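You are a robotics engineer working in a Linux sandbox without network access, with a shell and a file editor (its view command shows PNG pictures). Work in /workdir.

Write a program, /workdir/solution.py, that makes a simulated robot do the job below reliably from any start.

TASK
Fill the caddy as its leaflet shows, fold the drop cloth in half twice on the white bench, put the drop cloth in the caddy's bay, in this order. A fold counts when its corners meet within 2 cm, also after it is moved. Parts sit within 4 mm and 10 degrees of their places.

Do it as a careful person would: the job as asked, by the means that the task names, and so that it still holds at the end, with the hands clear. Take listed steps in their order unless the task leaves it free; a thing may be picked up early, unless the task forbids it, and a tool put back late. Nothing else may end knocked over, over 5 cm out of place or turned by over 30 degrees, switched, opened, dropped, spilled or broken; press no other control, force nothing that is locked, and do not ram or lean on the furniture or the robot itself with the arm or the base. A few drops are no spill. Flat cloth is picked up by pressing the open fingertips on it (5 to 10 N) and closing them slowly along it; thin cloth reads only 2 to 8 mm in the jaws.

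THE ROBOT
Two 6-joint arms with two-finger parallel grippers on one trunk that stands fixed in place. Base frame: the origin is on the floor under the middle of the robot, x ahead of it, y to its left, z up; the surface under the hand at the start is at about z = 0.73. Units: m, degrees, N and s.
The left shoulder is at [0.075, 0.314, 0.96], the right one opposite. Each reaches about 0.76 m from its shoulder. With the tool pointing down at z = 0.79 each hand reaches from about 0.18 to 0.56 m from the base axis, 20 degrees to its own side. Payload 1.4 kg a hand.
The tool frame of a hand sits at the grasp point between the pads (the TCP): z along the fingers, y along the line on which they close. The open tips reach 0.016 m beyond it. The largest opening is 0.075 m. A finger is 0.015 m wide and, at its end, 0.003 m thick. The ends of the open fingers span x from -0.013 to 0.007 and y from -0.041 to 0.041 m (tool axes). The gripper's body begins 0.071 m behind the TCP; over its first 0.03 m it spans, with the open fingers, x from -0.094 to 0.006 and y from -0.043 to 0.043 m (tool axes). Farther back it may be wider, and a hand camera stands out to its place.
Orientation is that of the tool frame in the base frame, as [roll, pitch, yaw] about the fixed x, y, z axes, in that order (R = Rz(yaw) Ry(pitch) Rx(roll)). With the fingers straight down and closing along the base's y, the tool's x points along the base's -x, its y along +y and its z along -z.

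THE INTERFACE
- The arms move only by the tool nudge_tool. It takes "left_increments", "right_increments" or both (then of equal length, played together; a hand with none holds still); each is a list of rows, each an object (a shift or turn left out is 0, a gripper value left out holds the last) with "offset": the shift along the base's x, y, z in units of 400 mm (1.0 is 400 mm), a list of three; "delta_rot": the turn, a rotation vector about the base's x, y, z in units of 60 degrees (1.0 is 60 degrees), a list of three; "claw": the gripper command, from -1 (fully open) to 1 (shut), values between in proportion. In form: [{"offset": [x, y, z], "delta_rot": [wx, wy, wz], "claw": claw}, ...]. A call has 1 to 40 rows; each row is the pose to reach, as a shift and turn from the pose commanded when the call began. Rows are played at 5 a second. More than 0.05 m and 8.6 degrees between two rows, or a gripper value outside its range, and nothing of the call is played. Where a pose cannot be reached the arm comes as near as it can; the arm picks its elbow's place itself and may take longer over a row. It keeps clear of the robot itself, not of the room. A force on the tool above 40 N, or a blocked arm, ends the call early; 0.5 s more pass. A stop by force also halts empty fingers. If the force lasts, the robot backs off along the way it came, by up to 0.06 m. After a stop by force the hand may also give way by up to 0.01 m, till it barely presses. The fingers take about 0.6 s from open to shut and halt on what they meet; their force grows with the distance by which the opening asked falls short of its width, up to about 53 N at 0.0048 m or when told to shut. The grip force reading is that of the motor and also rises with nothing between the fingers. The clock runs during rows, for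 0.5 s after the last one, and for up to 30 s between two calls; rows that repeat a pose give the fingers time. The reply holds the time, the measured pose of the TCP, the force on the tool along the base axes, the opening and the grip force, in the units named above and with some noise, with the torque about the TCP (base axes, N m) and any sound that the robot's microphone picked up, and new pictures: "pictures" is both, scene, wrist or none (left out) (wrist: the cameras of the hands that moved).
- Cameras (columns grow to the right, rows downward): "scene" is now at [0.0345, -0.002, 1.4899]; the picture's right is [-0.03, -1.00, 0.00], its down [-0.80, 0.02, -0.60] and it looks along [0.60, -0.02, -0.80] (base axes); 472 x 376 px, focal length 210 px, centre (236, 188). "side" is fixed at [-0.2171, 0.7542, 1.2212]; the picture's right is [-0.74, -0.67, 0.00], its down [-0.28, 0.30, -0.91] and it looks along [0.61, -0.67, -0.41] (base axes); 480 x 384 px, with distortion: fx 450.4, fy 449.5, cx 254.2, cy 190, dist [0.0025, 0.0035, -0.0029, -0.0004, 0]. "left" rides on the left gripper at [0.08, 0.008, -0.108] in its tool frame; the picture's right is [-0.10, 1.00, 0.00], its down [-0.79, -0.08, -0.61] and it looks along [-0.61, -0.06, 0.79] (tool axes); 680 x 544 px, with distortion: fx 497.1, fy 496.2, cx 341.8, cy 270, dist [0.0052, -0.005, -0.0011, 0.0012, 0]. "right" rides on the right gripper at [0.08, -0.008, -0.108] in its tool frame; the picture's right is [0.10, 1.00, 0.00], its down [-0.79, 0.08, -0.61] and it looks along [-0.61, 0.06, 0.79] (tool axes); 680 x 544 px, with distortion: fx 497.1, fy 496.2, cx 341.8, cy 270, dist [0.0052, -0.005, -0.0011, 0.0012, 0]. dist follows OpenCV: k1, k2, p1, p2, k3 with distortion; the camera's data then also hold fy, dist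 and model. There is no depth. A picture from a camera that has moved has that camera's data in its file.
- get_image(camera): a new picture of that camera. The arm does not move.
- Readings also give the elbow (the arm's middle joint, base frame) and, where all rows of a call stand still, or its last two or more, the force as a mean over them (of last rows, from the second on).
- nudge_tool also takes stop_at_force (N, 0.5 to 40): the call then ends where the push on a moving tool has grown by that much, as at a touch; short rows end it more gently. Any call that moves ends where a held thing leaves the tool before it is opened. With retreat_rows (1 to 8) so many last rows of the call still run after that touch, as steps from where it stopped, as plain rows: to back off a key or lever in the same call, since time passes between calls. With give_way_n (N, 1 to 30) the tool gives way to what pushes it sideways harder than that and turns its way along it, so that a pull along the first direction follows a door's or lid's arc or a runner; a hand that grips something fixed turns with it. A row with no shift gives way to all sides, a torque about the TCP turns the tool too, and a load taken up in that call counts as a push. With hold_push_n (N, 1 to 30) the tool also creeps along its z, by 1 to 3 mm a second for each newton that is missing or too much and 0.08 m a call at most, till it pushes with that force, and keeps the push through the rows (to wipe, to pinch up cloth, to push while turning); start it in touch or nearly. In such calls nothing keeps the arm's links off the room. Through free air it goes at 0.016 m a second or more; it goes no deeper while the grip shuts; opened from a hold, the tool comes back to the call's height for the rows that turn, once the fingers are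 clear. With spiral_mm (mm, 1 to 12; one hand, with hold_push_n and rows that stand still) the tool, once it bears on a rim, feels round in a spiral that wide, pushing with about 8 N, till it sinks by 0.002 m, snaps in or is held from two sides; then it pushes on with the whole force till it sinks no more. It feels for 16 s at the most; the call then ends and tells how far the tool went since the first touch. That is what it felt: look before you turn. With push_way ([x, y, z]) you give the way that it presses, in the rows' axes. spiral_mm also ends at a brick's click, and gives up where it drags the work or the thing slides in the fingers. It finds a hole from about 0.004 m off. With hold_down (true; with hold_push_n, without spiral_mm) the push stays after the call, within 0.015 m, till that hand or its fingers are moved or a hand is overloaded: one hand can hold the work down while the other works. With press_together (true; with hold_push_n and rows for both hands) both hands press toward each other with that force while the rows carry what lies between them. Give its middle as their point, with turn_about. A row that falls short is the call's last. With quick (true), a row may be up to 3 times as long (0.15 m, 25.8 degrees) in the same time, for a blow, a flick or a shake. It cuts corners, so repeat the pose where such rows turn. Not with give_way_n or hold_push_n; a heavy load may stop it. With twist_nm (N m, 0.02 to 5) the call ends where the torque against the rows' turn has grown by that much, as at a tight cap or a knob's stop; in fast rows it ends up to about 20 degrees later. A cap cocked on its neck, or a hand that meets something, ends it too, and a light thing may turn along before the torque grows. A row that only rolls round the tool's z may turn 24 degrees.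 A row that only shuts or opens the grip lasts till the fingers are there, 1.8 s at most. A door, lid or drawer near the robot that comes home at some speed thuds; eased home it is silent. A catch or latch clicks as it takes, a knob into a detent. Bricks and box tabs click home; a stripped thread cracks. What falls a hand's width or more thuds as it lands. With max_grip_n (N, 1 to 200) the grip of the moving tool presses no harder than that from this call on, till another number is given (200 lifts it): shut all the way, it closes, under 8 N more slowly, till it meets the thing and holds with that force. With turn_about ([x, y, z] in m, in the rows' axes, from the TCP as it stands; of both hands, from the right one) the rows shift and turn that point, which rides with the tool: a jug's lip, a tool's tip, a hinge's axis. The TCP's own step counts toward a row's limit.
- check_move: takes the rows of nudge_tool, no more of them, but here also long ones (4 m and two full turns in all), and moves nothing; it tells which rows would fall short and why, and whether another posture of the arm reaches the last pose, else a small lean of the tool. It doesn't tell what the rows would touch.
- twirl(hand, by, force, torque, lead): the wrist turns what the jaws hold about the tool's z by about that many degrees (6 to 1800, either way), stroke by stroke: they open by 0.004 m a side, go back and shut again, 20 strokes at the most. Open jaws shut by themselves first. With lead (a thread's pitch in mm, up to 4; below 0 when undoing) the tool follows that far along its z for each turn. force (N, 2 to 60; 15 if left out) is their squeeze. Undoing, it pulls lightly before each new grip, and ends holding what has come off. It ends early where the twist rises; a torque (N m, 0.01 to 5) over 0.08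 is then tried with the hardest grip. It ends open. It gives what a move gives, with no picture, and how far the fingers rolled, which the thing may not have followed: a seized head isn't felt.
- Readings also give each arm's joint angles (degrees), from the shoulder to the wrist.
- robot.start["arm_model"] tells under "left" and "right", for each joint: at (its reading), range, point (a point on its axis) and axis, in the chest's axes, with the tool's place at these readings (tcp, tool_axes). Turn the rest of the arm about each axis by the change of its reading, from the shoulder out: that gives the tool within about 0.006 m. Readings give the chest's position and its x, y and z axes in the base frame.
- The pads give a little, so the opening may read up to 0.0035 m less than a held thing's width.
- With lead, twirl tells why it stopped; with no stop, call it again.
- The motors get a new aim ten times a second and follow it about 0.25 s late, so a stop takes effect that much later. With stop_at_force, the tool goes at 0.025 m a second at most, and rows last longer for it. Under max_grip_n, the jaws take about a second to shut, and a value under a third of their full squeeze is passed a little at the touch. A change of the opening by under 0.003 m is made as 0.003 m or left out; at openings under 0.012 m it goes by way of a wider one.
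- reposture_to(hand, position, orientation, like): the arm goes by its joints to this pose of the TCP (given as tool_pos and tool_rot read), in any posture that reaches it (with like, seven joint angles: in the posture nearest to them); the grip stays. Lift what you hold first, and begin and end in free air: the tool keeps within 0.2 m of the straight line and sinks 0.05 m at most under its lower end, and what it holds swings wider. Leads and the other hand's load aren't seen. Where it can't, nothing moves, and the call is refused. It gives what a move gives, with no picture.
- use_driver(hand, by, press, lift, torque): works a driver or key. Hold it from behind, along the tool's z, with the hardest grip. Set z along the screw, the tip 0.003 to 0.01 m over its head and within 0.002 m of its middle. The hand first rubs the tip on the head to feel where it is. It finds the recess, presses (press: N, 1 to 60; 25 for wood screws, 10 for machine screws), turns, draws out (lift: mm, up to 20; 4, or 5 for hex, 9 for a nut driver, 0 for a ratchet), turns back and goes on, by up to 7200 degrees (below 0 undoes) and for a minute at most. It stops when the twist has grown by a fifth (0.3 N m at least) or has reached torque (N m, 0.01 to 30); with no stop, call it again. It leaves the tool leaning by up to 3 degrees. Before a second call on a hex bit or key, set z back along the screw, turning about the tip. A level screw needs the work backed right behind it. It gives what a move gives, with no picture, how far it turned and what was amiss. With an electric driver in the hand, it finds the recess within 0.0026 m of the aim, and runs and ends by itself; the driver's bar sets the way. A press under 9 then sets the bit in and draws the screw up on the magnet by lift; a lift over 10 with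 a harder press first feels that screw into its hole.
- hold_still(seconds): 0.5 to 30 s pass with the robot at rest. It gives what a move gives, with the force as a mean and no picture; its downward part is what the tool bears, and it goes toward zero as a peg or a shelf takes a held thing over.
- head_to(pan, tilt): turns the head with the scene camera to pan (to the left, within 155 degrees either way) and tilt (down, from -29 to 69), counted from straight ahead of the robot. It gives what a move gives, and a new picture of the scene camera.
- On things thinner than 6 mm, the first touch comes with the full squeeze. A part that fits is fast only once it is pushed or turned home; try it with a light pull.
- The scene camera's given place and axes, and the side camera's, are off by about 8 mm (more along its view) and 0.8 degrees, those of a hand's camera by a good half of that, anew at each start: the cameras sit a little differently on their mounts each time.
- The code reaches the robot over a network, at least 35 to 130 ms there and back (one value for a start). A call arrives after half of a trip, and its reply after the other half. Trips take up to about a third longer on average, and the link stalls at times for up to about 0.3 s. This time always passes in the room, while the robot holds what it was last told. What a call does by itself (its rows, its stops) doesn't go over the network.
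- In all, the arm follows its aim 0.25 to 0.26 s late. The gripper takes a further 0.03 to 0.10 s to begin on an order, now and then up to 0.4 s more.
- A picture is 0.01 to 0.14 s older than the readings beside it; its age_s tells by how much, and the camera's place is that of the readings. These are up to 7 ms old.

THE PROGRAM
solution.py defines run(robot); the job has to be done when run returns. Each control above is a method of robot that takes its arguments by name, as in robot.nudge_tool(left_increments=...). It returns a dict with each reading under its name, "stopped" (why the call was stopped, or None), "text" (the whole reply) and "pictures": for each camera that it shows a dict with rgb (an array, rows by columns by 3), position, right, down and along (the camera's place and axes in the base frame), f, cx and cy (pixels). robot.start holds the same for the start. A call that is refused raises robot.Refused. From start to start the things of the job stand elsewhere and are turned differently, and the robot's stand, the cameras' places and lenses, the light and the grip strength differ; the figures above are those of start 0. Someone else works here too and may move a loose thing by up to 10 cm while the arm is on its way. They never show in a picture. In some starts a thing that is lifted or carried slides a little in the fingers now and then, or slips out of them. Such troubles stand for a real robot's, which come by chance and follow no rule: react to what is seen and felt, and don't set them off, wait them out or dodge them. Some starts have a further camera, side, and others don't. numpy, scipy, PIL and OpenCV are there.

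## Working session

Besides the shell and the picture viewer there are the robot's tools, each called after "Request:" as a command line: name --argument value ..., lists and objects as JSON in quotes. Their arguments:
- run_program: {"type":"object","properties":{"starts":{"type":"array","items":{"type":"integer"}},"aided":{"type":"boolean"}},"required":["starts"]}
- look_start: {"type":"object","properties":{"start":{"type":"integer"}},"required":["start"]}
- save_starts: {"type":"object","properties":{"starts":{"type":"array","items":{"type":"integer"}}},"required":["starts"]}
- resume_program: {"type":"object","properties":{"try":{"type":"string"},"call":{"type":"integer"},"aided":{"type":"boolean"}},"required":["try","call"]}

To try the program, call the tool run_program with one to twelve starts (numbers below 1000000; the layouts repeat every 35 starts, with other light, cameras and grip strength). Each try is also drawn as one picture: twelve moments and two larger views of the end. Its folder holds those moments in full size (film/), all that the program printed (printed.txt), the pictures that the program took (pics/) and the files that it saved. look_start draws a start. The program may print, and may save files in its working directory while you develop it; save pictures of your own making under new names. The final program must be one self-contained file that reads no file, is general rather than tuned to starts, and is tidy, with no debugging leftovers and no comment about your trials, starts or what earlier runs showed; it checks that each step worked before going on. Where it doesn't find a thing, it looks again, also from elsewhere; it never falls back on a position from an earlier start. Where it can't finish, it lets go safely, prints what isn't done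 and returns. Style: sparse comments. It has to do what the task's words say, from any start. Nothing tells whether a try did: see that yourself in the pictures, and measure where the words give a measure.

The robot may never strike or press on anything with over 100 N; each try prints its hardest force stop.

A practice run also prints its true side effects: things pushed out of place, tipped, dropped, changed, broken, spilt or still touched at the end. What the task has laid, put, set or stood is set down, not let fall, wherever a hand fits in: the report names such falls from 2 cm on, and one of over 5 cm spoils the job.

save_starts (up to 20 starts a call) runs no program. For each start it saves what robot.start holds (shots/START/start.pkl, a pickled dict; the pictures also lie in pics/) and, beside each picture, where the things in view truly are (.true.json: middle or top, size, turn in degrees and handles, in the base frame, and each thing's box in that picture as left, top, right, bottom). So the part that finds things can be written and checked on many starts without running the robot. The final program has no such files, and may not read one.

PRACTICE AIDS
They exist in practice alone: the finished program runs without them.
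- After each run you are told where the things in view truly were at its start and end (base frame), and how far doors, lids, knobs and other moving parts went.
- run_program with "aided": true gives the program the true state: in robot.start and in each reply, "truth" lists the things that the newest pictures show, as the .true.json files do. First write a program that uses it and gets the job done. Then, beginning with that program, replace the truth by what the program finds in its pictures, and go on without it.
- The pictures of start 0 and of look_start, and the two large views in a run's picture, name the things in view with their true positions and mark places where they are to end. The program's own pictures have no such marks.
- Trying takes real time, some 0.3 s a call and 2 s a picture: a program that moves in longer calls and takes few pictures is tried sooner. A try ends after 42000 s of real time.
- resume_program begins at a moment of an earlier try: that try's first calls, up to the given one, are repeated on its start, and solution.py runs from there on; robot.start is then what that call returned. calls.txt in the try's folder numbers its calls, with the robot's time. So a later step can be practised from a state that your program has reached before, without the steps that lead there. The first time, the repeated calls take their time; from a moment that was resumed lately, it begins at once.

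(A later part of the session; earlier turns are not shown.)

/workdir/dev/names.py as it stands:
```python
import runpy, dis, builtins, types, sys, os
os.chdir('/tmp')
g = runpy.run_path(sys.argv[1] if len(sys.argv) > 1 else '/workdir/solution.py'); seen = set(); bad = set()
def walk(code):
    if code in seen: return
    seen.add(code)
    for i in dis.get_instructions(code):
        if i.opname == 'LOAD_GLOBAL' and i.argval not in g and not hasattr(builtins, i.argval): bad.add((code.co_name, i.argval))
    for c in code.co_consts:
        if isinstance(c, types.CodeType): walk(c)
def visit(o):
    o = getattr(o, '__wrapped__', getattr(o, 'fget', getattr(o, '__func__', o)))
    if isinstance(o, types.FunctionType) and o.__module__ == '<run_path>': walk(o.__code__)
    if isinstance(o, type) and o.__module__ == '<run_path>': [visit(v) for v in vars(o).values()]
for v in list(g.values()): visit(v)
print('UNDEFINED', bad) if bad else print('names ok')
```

```bash
cd /workdir && ls && wc -l src/*.py && cat mk.sh && cat src/q_fold.py
```

```text
__pycache__
dev
exp
mk.sh
pics
runs
shots
solution.py
src
src_ctx19
src_ctx21
src_ctx22
start0
states
tile.py
v
   120 src/a_base.py
   250 src/b_arm.py
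   193 src/c_view.py
   291 src/d_marks.py
   171 src/e_world.py
   171 src/f_hands.py
   269 src/g_parts.py
   143 src/h_grasp.py
   322 src/i_fill.py
   114 src/p_cloth.py
   241 src/q_fold.py
  2285 total
#!/bin/bash
# mk.sh driver : src + dev harness + experiment driver -> solution.py
cat /workdir/src/*.py /workdir/dev/rec.py /workdir/dev/$1.py > /workdir/solution.py && python -m py_compile /workdir/solution.py
python /workdir/dev/names.py


# -------------------------------------------------------- folding the cloth

EMPTY, FOUR_LAYERS = 0.0008, 0.0038


class Folder(Filler):
    """Folds the cloth by lifting its middle and draping it, and carries it by its corners."""

    def plan(self, tips, wishes, weights, width, even=()):
        poses, lack = fit_attitudes(self.world, tips, wishes, weights, width, even)
        if lack > 0.016:
            raise Trouble('the hands have no room at the cloth')
        return poses

    def stance(self, wishes, firmness, width, even=()):
        """A pose for each hand's wish of fingertips and attitude."""
        tips = {arm: [tip + 0.03 * UP * (arm in even), tip] for arm, (tip, _) in wishes.items()}
        poses = self.plan(tips, {arm: [wish] * 2 for arm, (_, wish) in wishes.items()}, np.array(firmness), width, even)
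        return {arm: (p[1], R[1]) for arm, (p, R) in poses.items()}

    def locate(self, guess, reach, spots, height, lean=0.0):
        """The cloth near where it is expected. Each hand looks from over its spot along its heading, if need be from elsewhere."""
        for higher, swing in ((0, 0), (0.05, 0.4), (0.05, -0.4)):
            wishes = {arm: (spot + (height + higher) * UP, attitude(heading + swing, lean)) for arm, (spot, heading) in spots.items()}
            with suppress(Trouble):
                goals = self.stance(wishes, 1, OPEN)
                self.travel(goals, openings=dict.fromkeys(goals, OPEN), rest=2, pictures='wrist')
                found, share = find_cloth(guess, [self.picture(arm) for arm in goals], reach)
                report(self, 'located', found, share)  #D
                if share > 0.4:
                    return found
        raise Trouble('the cloth does not lie as it should')

    def bear_down(self, arms, force, **options):
        return self.send({arm: list(np.linspace(arm.aim, arm.pushing(-force * UP), 4)[1:]) for arm in arms}, max_grip_n=200, **options)

    def lift_fingers(self, poses):
        self.send({arm: list(np.linspace(arm.aim, arm.q + arm.lag[:, 0], 3)) for arm in poses})
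        self.move({arm: arm.line([arm.raised(p, R, p[2] + 0.008)]) for arm, (p, R) in poses.items()}, 0.25, rest=1)

    def press_on(self, arm, pose, cloth, spot, force):
        """Press the open fingertips on the cloth, again and again till the picture shows them on the spot."""
        p, R = pose
        for attempt in range(7):
            self.reach({arm: arm.raised(p, R, p[2] + 0.007)}, 0.001, speed=0.25)
            self.move({arm: arm.line([(p - 0.004 * UP, R)])}, 0.15, free=False)
            self.bear_down([arm], force, pictures='wrist')
            seen = fingertips_on(cloth, self.picture(arm), spot[2])
            report(self, 'set', arm, cloth, seen, spot)  #D
            error = at_height(cloth.world(seen) - cloth.world(spot), 0) if seen is not None else 0 * UP
            if attempt == 6 or abs(error @ R[:, 1]) < 0.001 + 0.0002 * attempt and norm(error) < 0.0028 + 0.0003 * attempt:
                return p, R
            self.lift_fingers({arm: (p, R)})
            p = p - (0.8 if attempt < 1 else 0.5) * error

    def set_fingers(self, cloth, pinches, force):
        """Each hand in turn comes to press where its pinch is to be."""
        poses = self.stance({arm: (cloth.world(spot), attitude(cloth.place[2] + heading, radians(lean)))
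                             for arm, (spot, heading, lean, _) in pinches.items()}, [3, 1, 1], 0.04, list(pinches))
        for arm, (p, R) in poses.items():
            self.travel({arm: arm.raised(p, R, p[2] + 0.04)}, stay=True, openings={arm: pinches[arm][-1]})
        self.reach({arm: arm.raised(p, R, p[2] + 0.016) for arm, (p, R) in poses.items()}, tries=1)
        return {arm: self.press_on(arm, pose, cloth, pinches[arm][0], force) for arm, pose in poses.items()}

    def pinch(self, poses, force):
        """Close the pressing fingertips along the cloth and lift it a little."""
        for _ in range(3):
            widest = max(arm.width for arm in poses)
            if self.grip(dict.fromkeys(poses, 0), max(2, round(widest / 0.007))) or max(arm.width for arm in poses) < 0.004:
                break
            self.bear_down(poses, force, openings={arm: arm.width for arm in poses})
        note(self, 'closed', *poses)  #D
        self.lift_fingers(poses)
        report(self, 'pinched')  #D
        if min(arm.width for arm in poses) < EMPTY:
            raise Trouble('the fingers get no hold of the cloth')

    def carry(self, poses, stages):
        """Lead the hands through the poses, in stages that each end at a pose and have a speed."""
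        first = 1
        for last, speed in stages:
            for _ in range(3):
                arrived = self.move({arm: arm.line(list(zip(p, R))[first:last + 1]) for arm, (p, R) in poses.items()}, speed, rest=2)
                if min(arm.width for arm in poses) < EMPTY:
                    raise Trouble('the cloth has slipped from the fingers')
                if arrived:
                    break
                first += min(last - first, 1 + sum(norm(p[first:last + 1] - arm.pose()[0], axis=1) for arm, (p, _) in poses.items()).argmin())
            report(self, 'carried', last, poses)  #D
            if max(norm(arm.pose()[0] - p[last]) for arm, (p, _) in poses.items()) > 0.03:
                raise Blocked('the hands were stopped with the cloth')
            first = last + 1

    def drape(self, hang, goal, way, spin, drag):
        """Lift the cloth till it hangs, turn it, and lay it down along way so that the hands end at goal."""
        starts = {arm: present(arm) for arm in self.arms}
        middle = np.mean([tip for tip, _ in starts.values()], 0)
        begin, top = goal - (hang + drag + 0.02) * way, BENCH + hang + 0.024
        bent, end = at_height(begin + 0.04 * way, top - 0.042), at_height(goal, BENCH + 0.009)
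        centres = [at_height(middle, z) for z in (middle[2], BENCH + 0.25 * hang, BENCH + 0.65 * hang)]
        centres += [*np.linspace(at_height(middle, top), at_height(begin, top), 4), at_height(begin, top - 0.012), *np.linspace(bent, end, 5)]
        turns = spin * np.clip((np.arange(13) - 3) / 3, 0, 1)
        trailing = np.outer(np.clip((np.arange(13) - 8) / 4, 0, 1), radians(35) * way)
        tips, wishes = {}, {}
        for arm, (tip, (heading, *lean)) in starts.items():
            tips[arm] = centres + about(UP, turns) @ at_height(tip - middle, 0)
            wishes[arm] = np.c_[heading + turns, (about(UP, turns) @ [*lean, 0] - trailing)[:, :2]]
        weights = np.array([(10, 10, 10)] + [(0.8, 0.4, 0.4)] * 5 + [(1.2, 0.8, 0.8)] * 3 + [(0.8, 0.4, 0.4)] * 4)
        self.carry(self.plan(tips, wishes, weights, 0), ((3, 0.5), (6, 0.5), (8, 0.25), (12, 0.4)))

    def release(self, arms, aside, opening=0.024):
        """Open the fingers and draw them out of the cloth."""
        self.grip(dict.fromkeys(arms, opening), 2)
        paths = {}
        for arm in arms:
            p, R = arm.pose()
            out = p - 0.025 * R[:, 2] + 0.012 * aside
            paths[arm] = arm.line([arm.raised(out, R, out[2] + height) for height in (0.001, 0.05)])
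        self.move(paths, 0.4)

    def find_sheet(self):
        self.park(*self.arms)
        view = View(self.call('head_to', pan=0, tilt=56)['pictures']['scene'])
        sheet, share = find_landmark(self.world.sheet, view, radians(np.arange(-24, 25, 4)))
        if share < 0.35 or norm(sheet.place[:2] - self.world.sheet.place[:2]) < 0.04:
            sheet = self.world.sheet
        spots = {arm: (sheet.world([0, 0.135 * arm.side, 0]), sheet.place[2] - arm.side * pi / 2) for arm in self.arms}
        return self.locate(sheet, 0.05, spots, 0.2)

    def fold_once(self, sheet):
        """Gives the folded cloth as it lies."""
        site = first_site(self.world)
        yaw, way = site.place[2], level(site.place[2])
        pinches = {arm: ((0, (Sheet.HALF[1] - 0.018) * arm.side, 0.001), -arm.side * pi / 2, 15, 0.042) for arm in self.arms}
        self.pinch(self.set_fingers(sheet, pinches, 6), 6)
        self.drape(0.1855, site.world([0.185, 0, 0]), way, yaw - sheet.place[2], 0.03)
        self.release(self.arms, way)
        self.park(self.right)
        return self.locate(site, 0.06, {self.left: (site.world([-0.02, 0, 0]), yaw)}, 0.17)

    def fold_again(self, half):
        """The left hand keeps hold of the new crease. Gives the folded cloth as it lies."""
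        site = second_site(self.world, self.right)
        yaw, way = site.place[2], level(site.place[2] + pi / 2)
        left, right = self.arms
        poses = self.set_fingers(half, {right: ((0.178, -0.0005, 0.003), pi, 28, 0.043), left: ((0.024, -0.001, 0.002), 0, VARY['lean'], 0.0405)}, 9)
        if VARY['lead']:
            self.grip({right: 0.043 - VARY['lead']}, 3)
            report(self, 'led')  #D
        self.pinch(poses, 9)
        self.drape(0.128, site.world([0.0915, 0.135, 0]), way, yaw - half.place[2], 0.025)
        self.release([right], way)
        self.rest_crease(way)
        return self.locate(site, 0.025, {self.right: (site.world([-0.025, -0.035, 0]), yaw + 0.7)}, 0.1, 0.3)

    def rest_crease(self, way):
        """Let the folded cloth lie by itself for a moment, and take the loop of its crease again."""
        left, (p, R) = self.left, self.left.pose()
        astride = p + 0.003 * way + (0.018 * abs(R[2, 1]) - 0.004) * UP, R
        self.grip({left: 0.014}, 2)
        self.move({left: left.line([astride])}, 0.15, {left: 0.036}, free=False)
        self.move({left: left.line([(astride[0] - 0.02 * R[:, 2], R)])}, 0.25, rest=6)
        report(self, 'bench')  #D
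        self.reach({left: astride}, tries=1, speed=0.2, rest=1)
        self.grip({left: 0.018}, 3)
        self.reach({left: (p, R)}, tries=1, speed=0.15)
        self.grip({left: 0}, 4)
        report(self, 'again')  #D

    def take_corners(self, quarter):
        """The left hand raises the crease till the corners stand up as a flap, and the right takes them by their faces."""
        left, right = self.arms
        corner, (crease, held) = quarter.world([0.004, 0.008, 0]), present(left)
        edge = unit(at_height(crease - 0.012 * level(quarter.place[2]) - corner, 0))
        slant = radians(50)
        heading = bearing(edge) - slant
        base = level(heading)
        length, inset = (crease - corner) @ edge + 0.003, (crease - corner) @ np.cross(edge, UP)
        top = corner + (length * cos(slant) + inset * sin(slant)) * base + (length * sin(slant) - inset * cos(slant) + 0.008) * UP
        spot = corner + 0.034 * base + 0.017 * UP
        poses = self.stance({right: (spot, attitude(heading, radians(45))), left: (top, attitude(heading - 0.3, radians(25), heading + pi))},
                            [[[2]], [[0.6]]], 0.07)
        p, R = poses[right]
        self.travel({right: tip_pose(spot - 0.05 * base + 0.06 * UP, attitude_of(R) - np.r_[0, 0.25 * base[:2]])})
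        rising = [tip_pose(crease + t * (top - crease), held + t * wrap(attitude_of(poses[left][1]) - held)) for t in (0.25, 0.5, 0.75, 1)]
        self.move({left: left.line(rising)}, 0.4)
        self.reach({left: rising[-1]}, tries=1)
        self.reach({right: (p - 0.032 * base + 0.02 * UP, R)}, tries=1)
        for deeper in (0, 0.008, 0.016):
            self.reach({right: (p + deeper * base, R)}, tries=2, speed=0.3, openings={right: OPEN})
            self.grip({right: 0}, 6)
            self.send({right: [right.aim] * 2}, {right: 0})
            report(self, 'corners', deeper)  #D
            if right.width > FOUR_LAYERS:
                break
            self.grip({right: OPEN}, 4)
        else:
            raise Trouble('the fingers do not get all corners of the cloth')
        self.move({left: left.line(rising[-2::-1])}, 0.5)
        self.release([left], edge)
        self.park(left)

    def laying(self, goal):
        """The way on which the right hand hangs the cloth and lays it down at goal, and how awkward that is."""
        tip, (heading, *lean) = present(self.right)
        inward = goal.frame[1] @ unit(np.array([0.18, 0.115, 0]))
        end = goal.world([0.02, 0.033, goal.floor + 0.011])
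        begin, hanging = end + 0.182 * inward, BENCH + goal.floor + 0.207
        top = hanging + (0.09 if goal.floor else 0.035)
        over = at_height(tip + 0.07 * unit(np.r_[lean, 0]), top)
        tips = [*np.linspace(tip, over, 4), *np.linspace(over, at_height(begin, top), 4)[1:]]
        tips += [at_height(begin + t * (end - begin), hanging + drop * (end[2] - hanging))
                 for t, drop in ((0, 0), (0.2, 0.15), (0.5, 0.45), (0.8, 0.78), (1, 1))]
        last = unwound(self.right, end, bearing(inward) + pi / 2)
        keys = [np.r_[heading, lean], np.r_[heading, np.multiply(lean, 0.3)], attitude(last, 0.4, bearing(inward)), attitude(last, 0.8, bearing(inward))]
        wishes = np.stack([np.interp(range(12), (0, 3, 6, 8, 11), np.repeat(column, (1, 1, 2, 1))) for column in np.transpose(keys)], 1)
        weights = np.array([(10, 10, 10)] + [(1, 0.4, 0.4)] * 10 + [(1.5, 1, 1)])
        poses, lack = fit_attitudes(self.world, {self.right: tips}, {self.right: wishes}, weights, 0.01)
        change = wrap(attitude_of(poses[self.right][1][-1]) - wishes[-1])
        return 100 * lack + abs(change[0]) + norm(change[1:]), poses, goal

    def lay(self, *goals):
        """Lay the cloth down at the handiest of the goals, and give that."""
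        cost, poses, goal = min((self.laying(goal) for goal in goals), key=lambda option: option[0])
        log('   GAPS cost %.2f' % cost)  #D
        if cost > 3.5:
            raise Trouble('the hand has no room to lay the cloth down')
        self.carry(poses, ((3, 0.5), (7, 0.5), (11, 0.35)))
        return goal

    def stow(self):
        caddy = self.world.caddy
        goal = self.lay(*(Quarter([*caddy.world([0.065 * side, 0.055 - 0.09 * side, 0])[:2], caddy.place[2] + side * pi / 2], Caddy.FLOOR)
                          for side in (1, -1)))
        self.release([self.right], 0 * UP, 0.016)
        report(self, 'bay')  #D
        middle = goal.world([0.09, 0.065, 0])
        heading = bearing(middle - self.right.base)
        return self.locate(goal, 0.04, {self.right: (middle - 0.08 * level(heading), heading)}, 0.2)
```

```bash
cd /workdir && cat src/p_cloth.py && cat dev/x21.py && cat dev/y4.py
```

```text
# ------------------------------------------------------ hands for the cloth

TIP = np.array([0.001, 0, 0.0145])


def attitude(heading, lean, towards=None):
    """A hand's heading, and the level vector by which its fingers lean."""
    heading = np.asarray(heading)
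    return np.concatenate([heading[..., None], lean * level(heading if towards is None else towards)[..., :2]], -1)


def attitude_of(R):
    lean = np.arccos(-R[2, 2]) * unit(R[:2, 2])
    return np.r_[bearing(-turn([-lean[1], lean[0], 0]) @ R[:, 0]), lean]


def tip_pose(tips, attitudes):
    """Tool poses whose fingertips rest on these points."""
    heading, x, y = np.moveaxis(attitudes, -1, 0)
    R = turn(np.stack([y, -x, 0 * x], -1)) @ hand_frame(heading, 0)
    return tips - R @ TIP + UP * 0.0055 * np.abs(R[..., 2, :1]), R


def unwound(arm, point, heading):
    """The heading, within half a turn of the arm's direction to the point."""
    outward = bearing(point - arm.base)
    return outward + wrap(heading - outward)


def present(arm):
    """Where the fingertips are, and the hand's attitude."""
    p, R = arm.pose()
    heading, *lean = attitude_of(R)
    return p + R @ TIP, np.r_[unwound(arm, p, heading), lean]


def shortfalls(world, arm, pose, width):
    """By how much the joints' play and the room round hand and wrist fall short of what is wanted, in metres."""
    q, spheres = arm.joints(*pose), hand_spheres(width)
    spheres = spheres[spheres[:, 2] < -0.01]
    centres, radii = arm_spheres(arm.chain(q), width)
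    return [*(0.1 * (0.16 - margins(q))).T, 0.016 - trunk_clearance(arm, spheres, *pose), 0.018 - world.clearance(spheres, *pose),
            0.012 - (world.distance(centres[:, WRIST_SPHERES]) - radii[WRIST_SPHERES]).min(-1)]


def fit_attitudes(world, tips, wishes, weights, width, even=()):
    """Hand poses along the ways of the fingertips, with attitudes as near to the wishes as reach and room allow.

    The arms in even keep both fingertips at one height. Also gives the worst shortfall.
    """
    arms, wish = list(tips), np.array(list(wishes.values()))

    def judge(x):
        changes = (x - 10).reshape(wish.shape)
        poses = {arm: tip_pose(np.array(tips[arm]), attitudes) for arm, attitudes in zip(arms, wish + changes)}
        lacks = [lack for arm in arms for lack in shortfalls(world, arm, poses[arm], width)]
        postures = {arm: arm.q for arm in world.arms if arm.opening == 0} | {arm: arm.joints(*poses[arm]) for arm in arms}
        if len(postures) > 1:
            lacks.append(0.025 - arms_gap(postures, width))
        return changes, poses, np.maximum(lacks, 0)

    def residuals(x):
        changes, poses, lacks = judge(x)
        slopes = [30 * poses[arm][1][:, 2, 1] for arm in even]
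        bends = 2 * np.diff(changes, axis=1, prepend=changes[:, :1])
        return np.vstack([150 * lacks, *slopes, *(changes * weights).mT, *bends.mT]).T.ravel()

    # The unknowns are kept away from zero because the solver's steps are relative.
    x, count = np.full(wish.size, 10.0), wish.shape[1]
    near = np.eye(count) + np.eye(count, k=-1)
    pattern = np.tile(np.kron(near, np.ones((len(residuals(x)) // count, 3))), len(arms))
    fits = []
    for nudges in np.random.default_rng(0).uniform(-0.1, 0.1, (5, len(arms), 1, 3)) * np.arange(5)[:, None, None, None]:
        fits.append(least_squares(residuals, x + np.repeat(nudges, count, 1).ravel(), jac_sparsity=pattern,
                                  bounds=(8.9, 11.1), diff_step=1e-3, max_nfev=40, ftol=1e-3))
        changes, poses, lacks = judge(min(fits, key=lambda fit: fit.cost).x)
        if lacks.max() < 0.004:
            break
    log('   GAPS %.3f' % lacks.max(), np.unravel_index(lacks.argmax(), lacks.shape) if lacks.max() > .004 else '', ' | '.join(' '.join('%d/%d' % (np.degrees(d[0]), np.degrees(norm(d[1:]))) for d in (c[-1:] if count < 5 else c[[3, 6, 9, -1]])) for c in changes))  #D
    return poses, lacks.max()


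def first_site(world):
    """Where the cloth is to lie after the first fold: aslant, between caddy and board."""
    caddy = world.caddy.world([(x, y, 0) for x in (-0.105, 0.105) for y in (-0.188, 0.188)])[:, 1].max()
    board = world.board.world([(x, y, 0) for x in (-0.075, 0.075) for y in (-0.145, 0.145)])[:, 1].min()
    middle = np.array([max(0.405, world.sheet.place[0] - 0.075), max(min(0, board - 0.18), caddy + 0.19), 0])
    way = radians(-50)
    return Half([*(middle - 0.1 * level(way))[:2], way])


def second_site(world, right):
    """Where the cloth is to lie after the second fold, so that the right hand gets at its crease and its corners."""
    x, y, yaw = (a.ravel() for a in np.meshgrid(np.arange(0.31, 0.38, 0.015), np.arange(-0.105, 0.12, 0.015), radians(np.arange(-45, 1, 7.5))))

    def at(along, across, height=0):
        return np.c_[x, y, 0 * x + BENCH + height] + along * level(yaw) + across * level(yaw + pi / 2)

    def lack(tips, heading, lean, towards, width):
        pose = tip_pose(tips, attitude(yaw + radians(heading), radians(lean), yaw + radians(towards)))
        return np.maximum(np.max(shortfalls(world, right, pose, width), 0), 0)

    ground = np.array([at(along, across) for along in np.linspace(-0.01, 0.21, 9) for across in np.linspace(-0.05, 0.155, 9)])
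    _, _, board, caddy = world.regions(ground)
    cost = 6 * board.mean(0) + 20 * caddy.mean(0) + 150 * np.maximum(0, 0.012 - world.distance(ground + 0.03 * UP).min(0))
    cost += 100 * np.maximum(0, world.sheet.place[0] - 0.225 - ground[..., 0].min(0))
    cost += np.min([100 * lack(at(0.168, 0.128, 0.009), heading, lean, 60, 0) + lean / 40 + (180 - heading) / 60
                    for heading in (165, 145, 125) for lean in (0, 15, 30, 40)], 0)
    cost += 100 * np.maximum(lack(at(0.03, 0.02, 0.016), 35, 42, 35, 0.07), lack(at(0, 0, 0.04), 35, 42, 35, 0.07))
    best = np.argmin(cost + 2 * np.abs(yaw - radians(-10)) + 10 * np.abs(x - 0.34) + 10 * np.maximum(0, -0.05 - y))
    log('   GAPS SITE %.3f %.3f %.0f cost %.2f' % (x[best], y[best], np.degrees(yaw[best]), cost[best]))  #D
    return Quarter([x[best], y[best], yaw[best]])
exec(open('/workdir/dev/report.py').read())
STARTS = [1, 2, 3, 5, 7, 8, 10, 12, 13, 15, 16, 19]
def run(robot):
    global VARY
    k = STARTS.index(START); VARY = dict(lean=(14, 22)[k % 2], lead=(0, .016)[k // 2 % 2]); log('   >>', VARY)
    w = fresh_state(Folder, Recorder(robot)); w.first_truth = dict(w.robot.truth); gauge_on(w); t0 = time.time()
    w.world.parts = {('seat', name): w.world.seat(name) for name in Caddy.HOLES} | {i: w.world.brush_at_home(i) for i in range(3)}
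    for c in PAINTS:
        t = w.robot.truth.get(c + ' paint pot')
        if t and not isinstance(robot, Fake): w.world.parts[c] = Part(c, w.mine(t['centre']) - [0, 0, .022])
    if isinstance(robot, Fake): w.world.parts = {name: w.world.seat(name) for name in Caddy.HOLES}
    try:
        quarter = w.fold_again(w.fold_once(w.find_sheet()))
        w.take_corners(quarter); w.stow(); w.park(*w.arms)
    except Exception: log(traceback.format_exc()); print('ERR')
    finally: log('real %.0f sim %.0f' % (time.time() - t0, w.reply['time']))
LIMIT = 1000
def run(robot):
    w = Filler(Recorder(robot)); t0 = time.time()
    try:
        w.world = w.overview(); w.find_pots(w.survey()); dump_state(w)
        for a in w.arms: log(a.name, 'tilt', a.tilt, 'shift', a.shift, 'offsets', np.degrees(a.offsets))
        w.fill(); w.park(*w.arms); w.robot.head_to(pan=-10, tilt=55)
    except Exception: log(traceback.format_exc()); print('ERR')
    log('real %.0f' % (time.time() - t0), 'sim', w.reply['time'], 'done', w.world.done); print(len(w.world.done))
```

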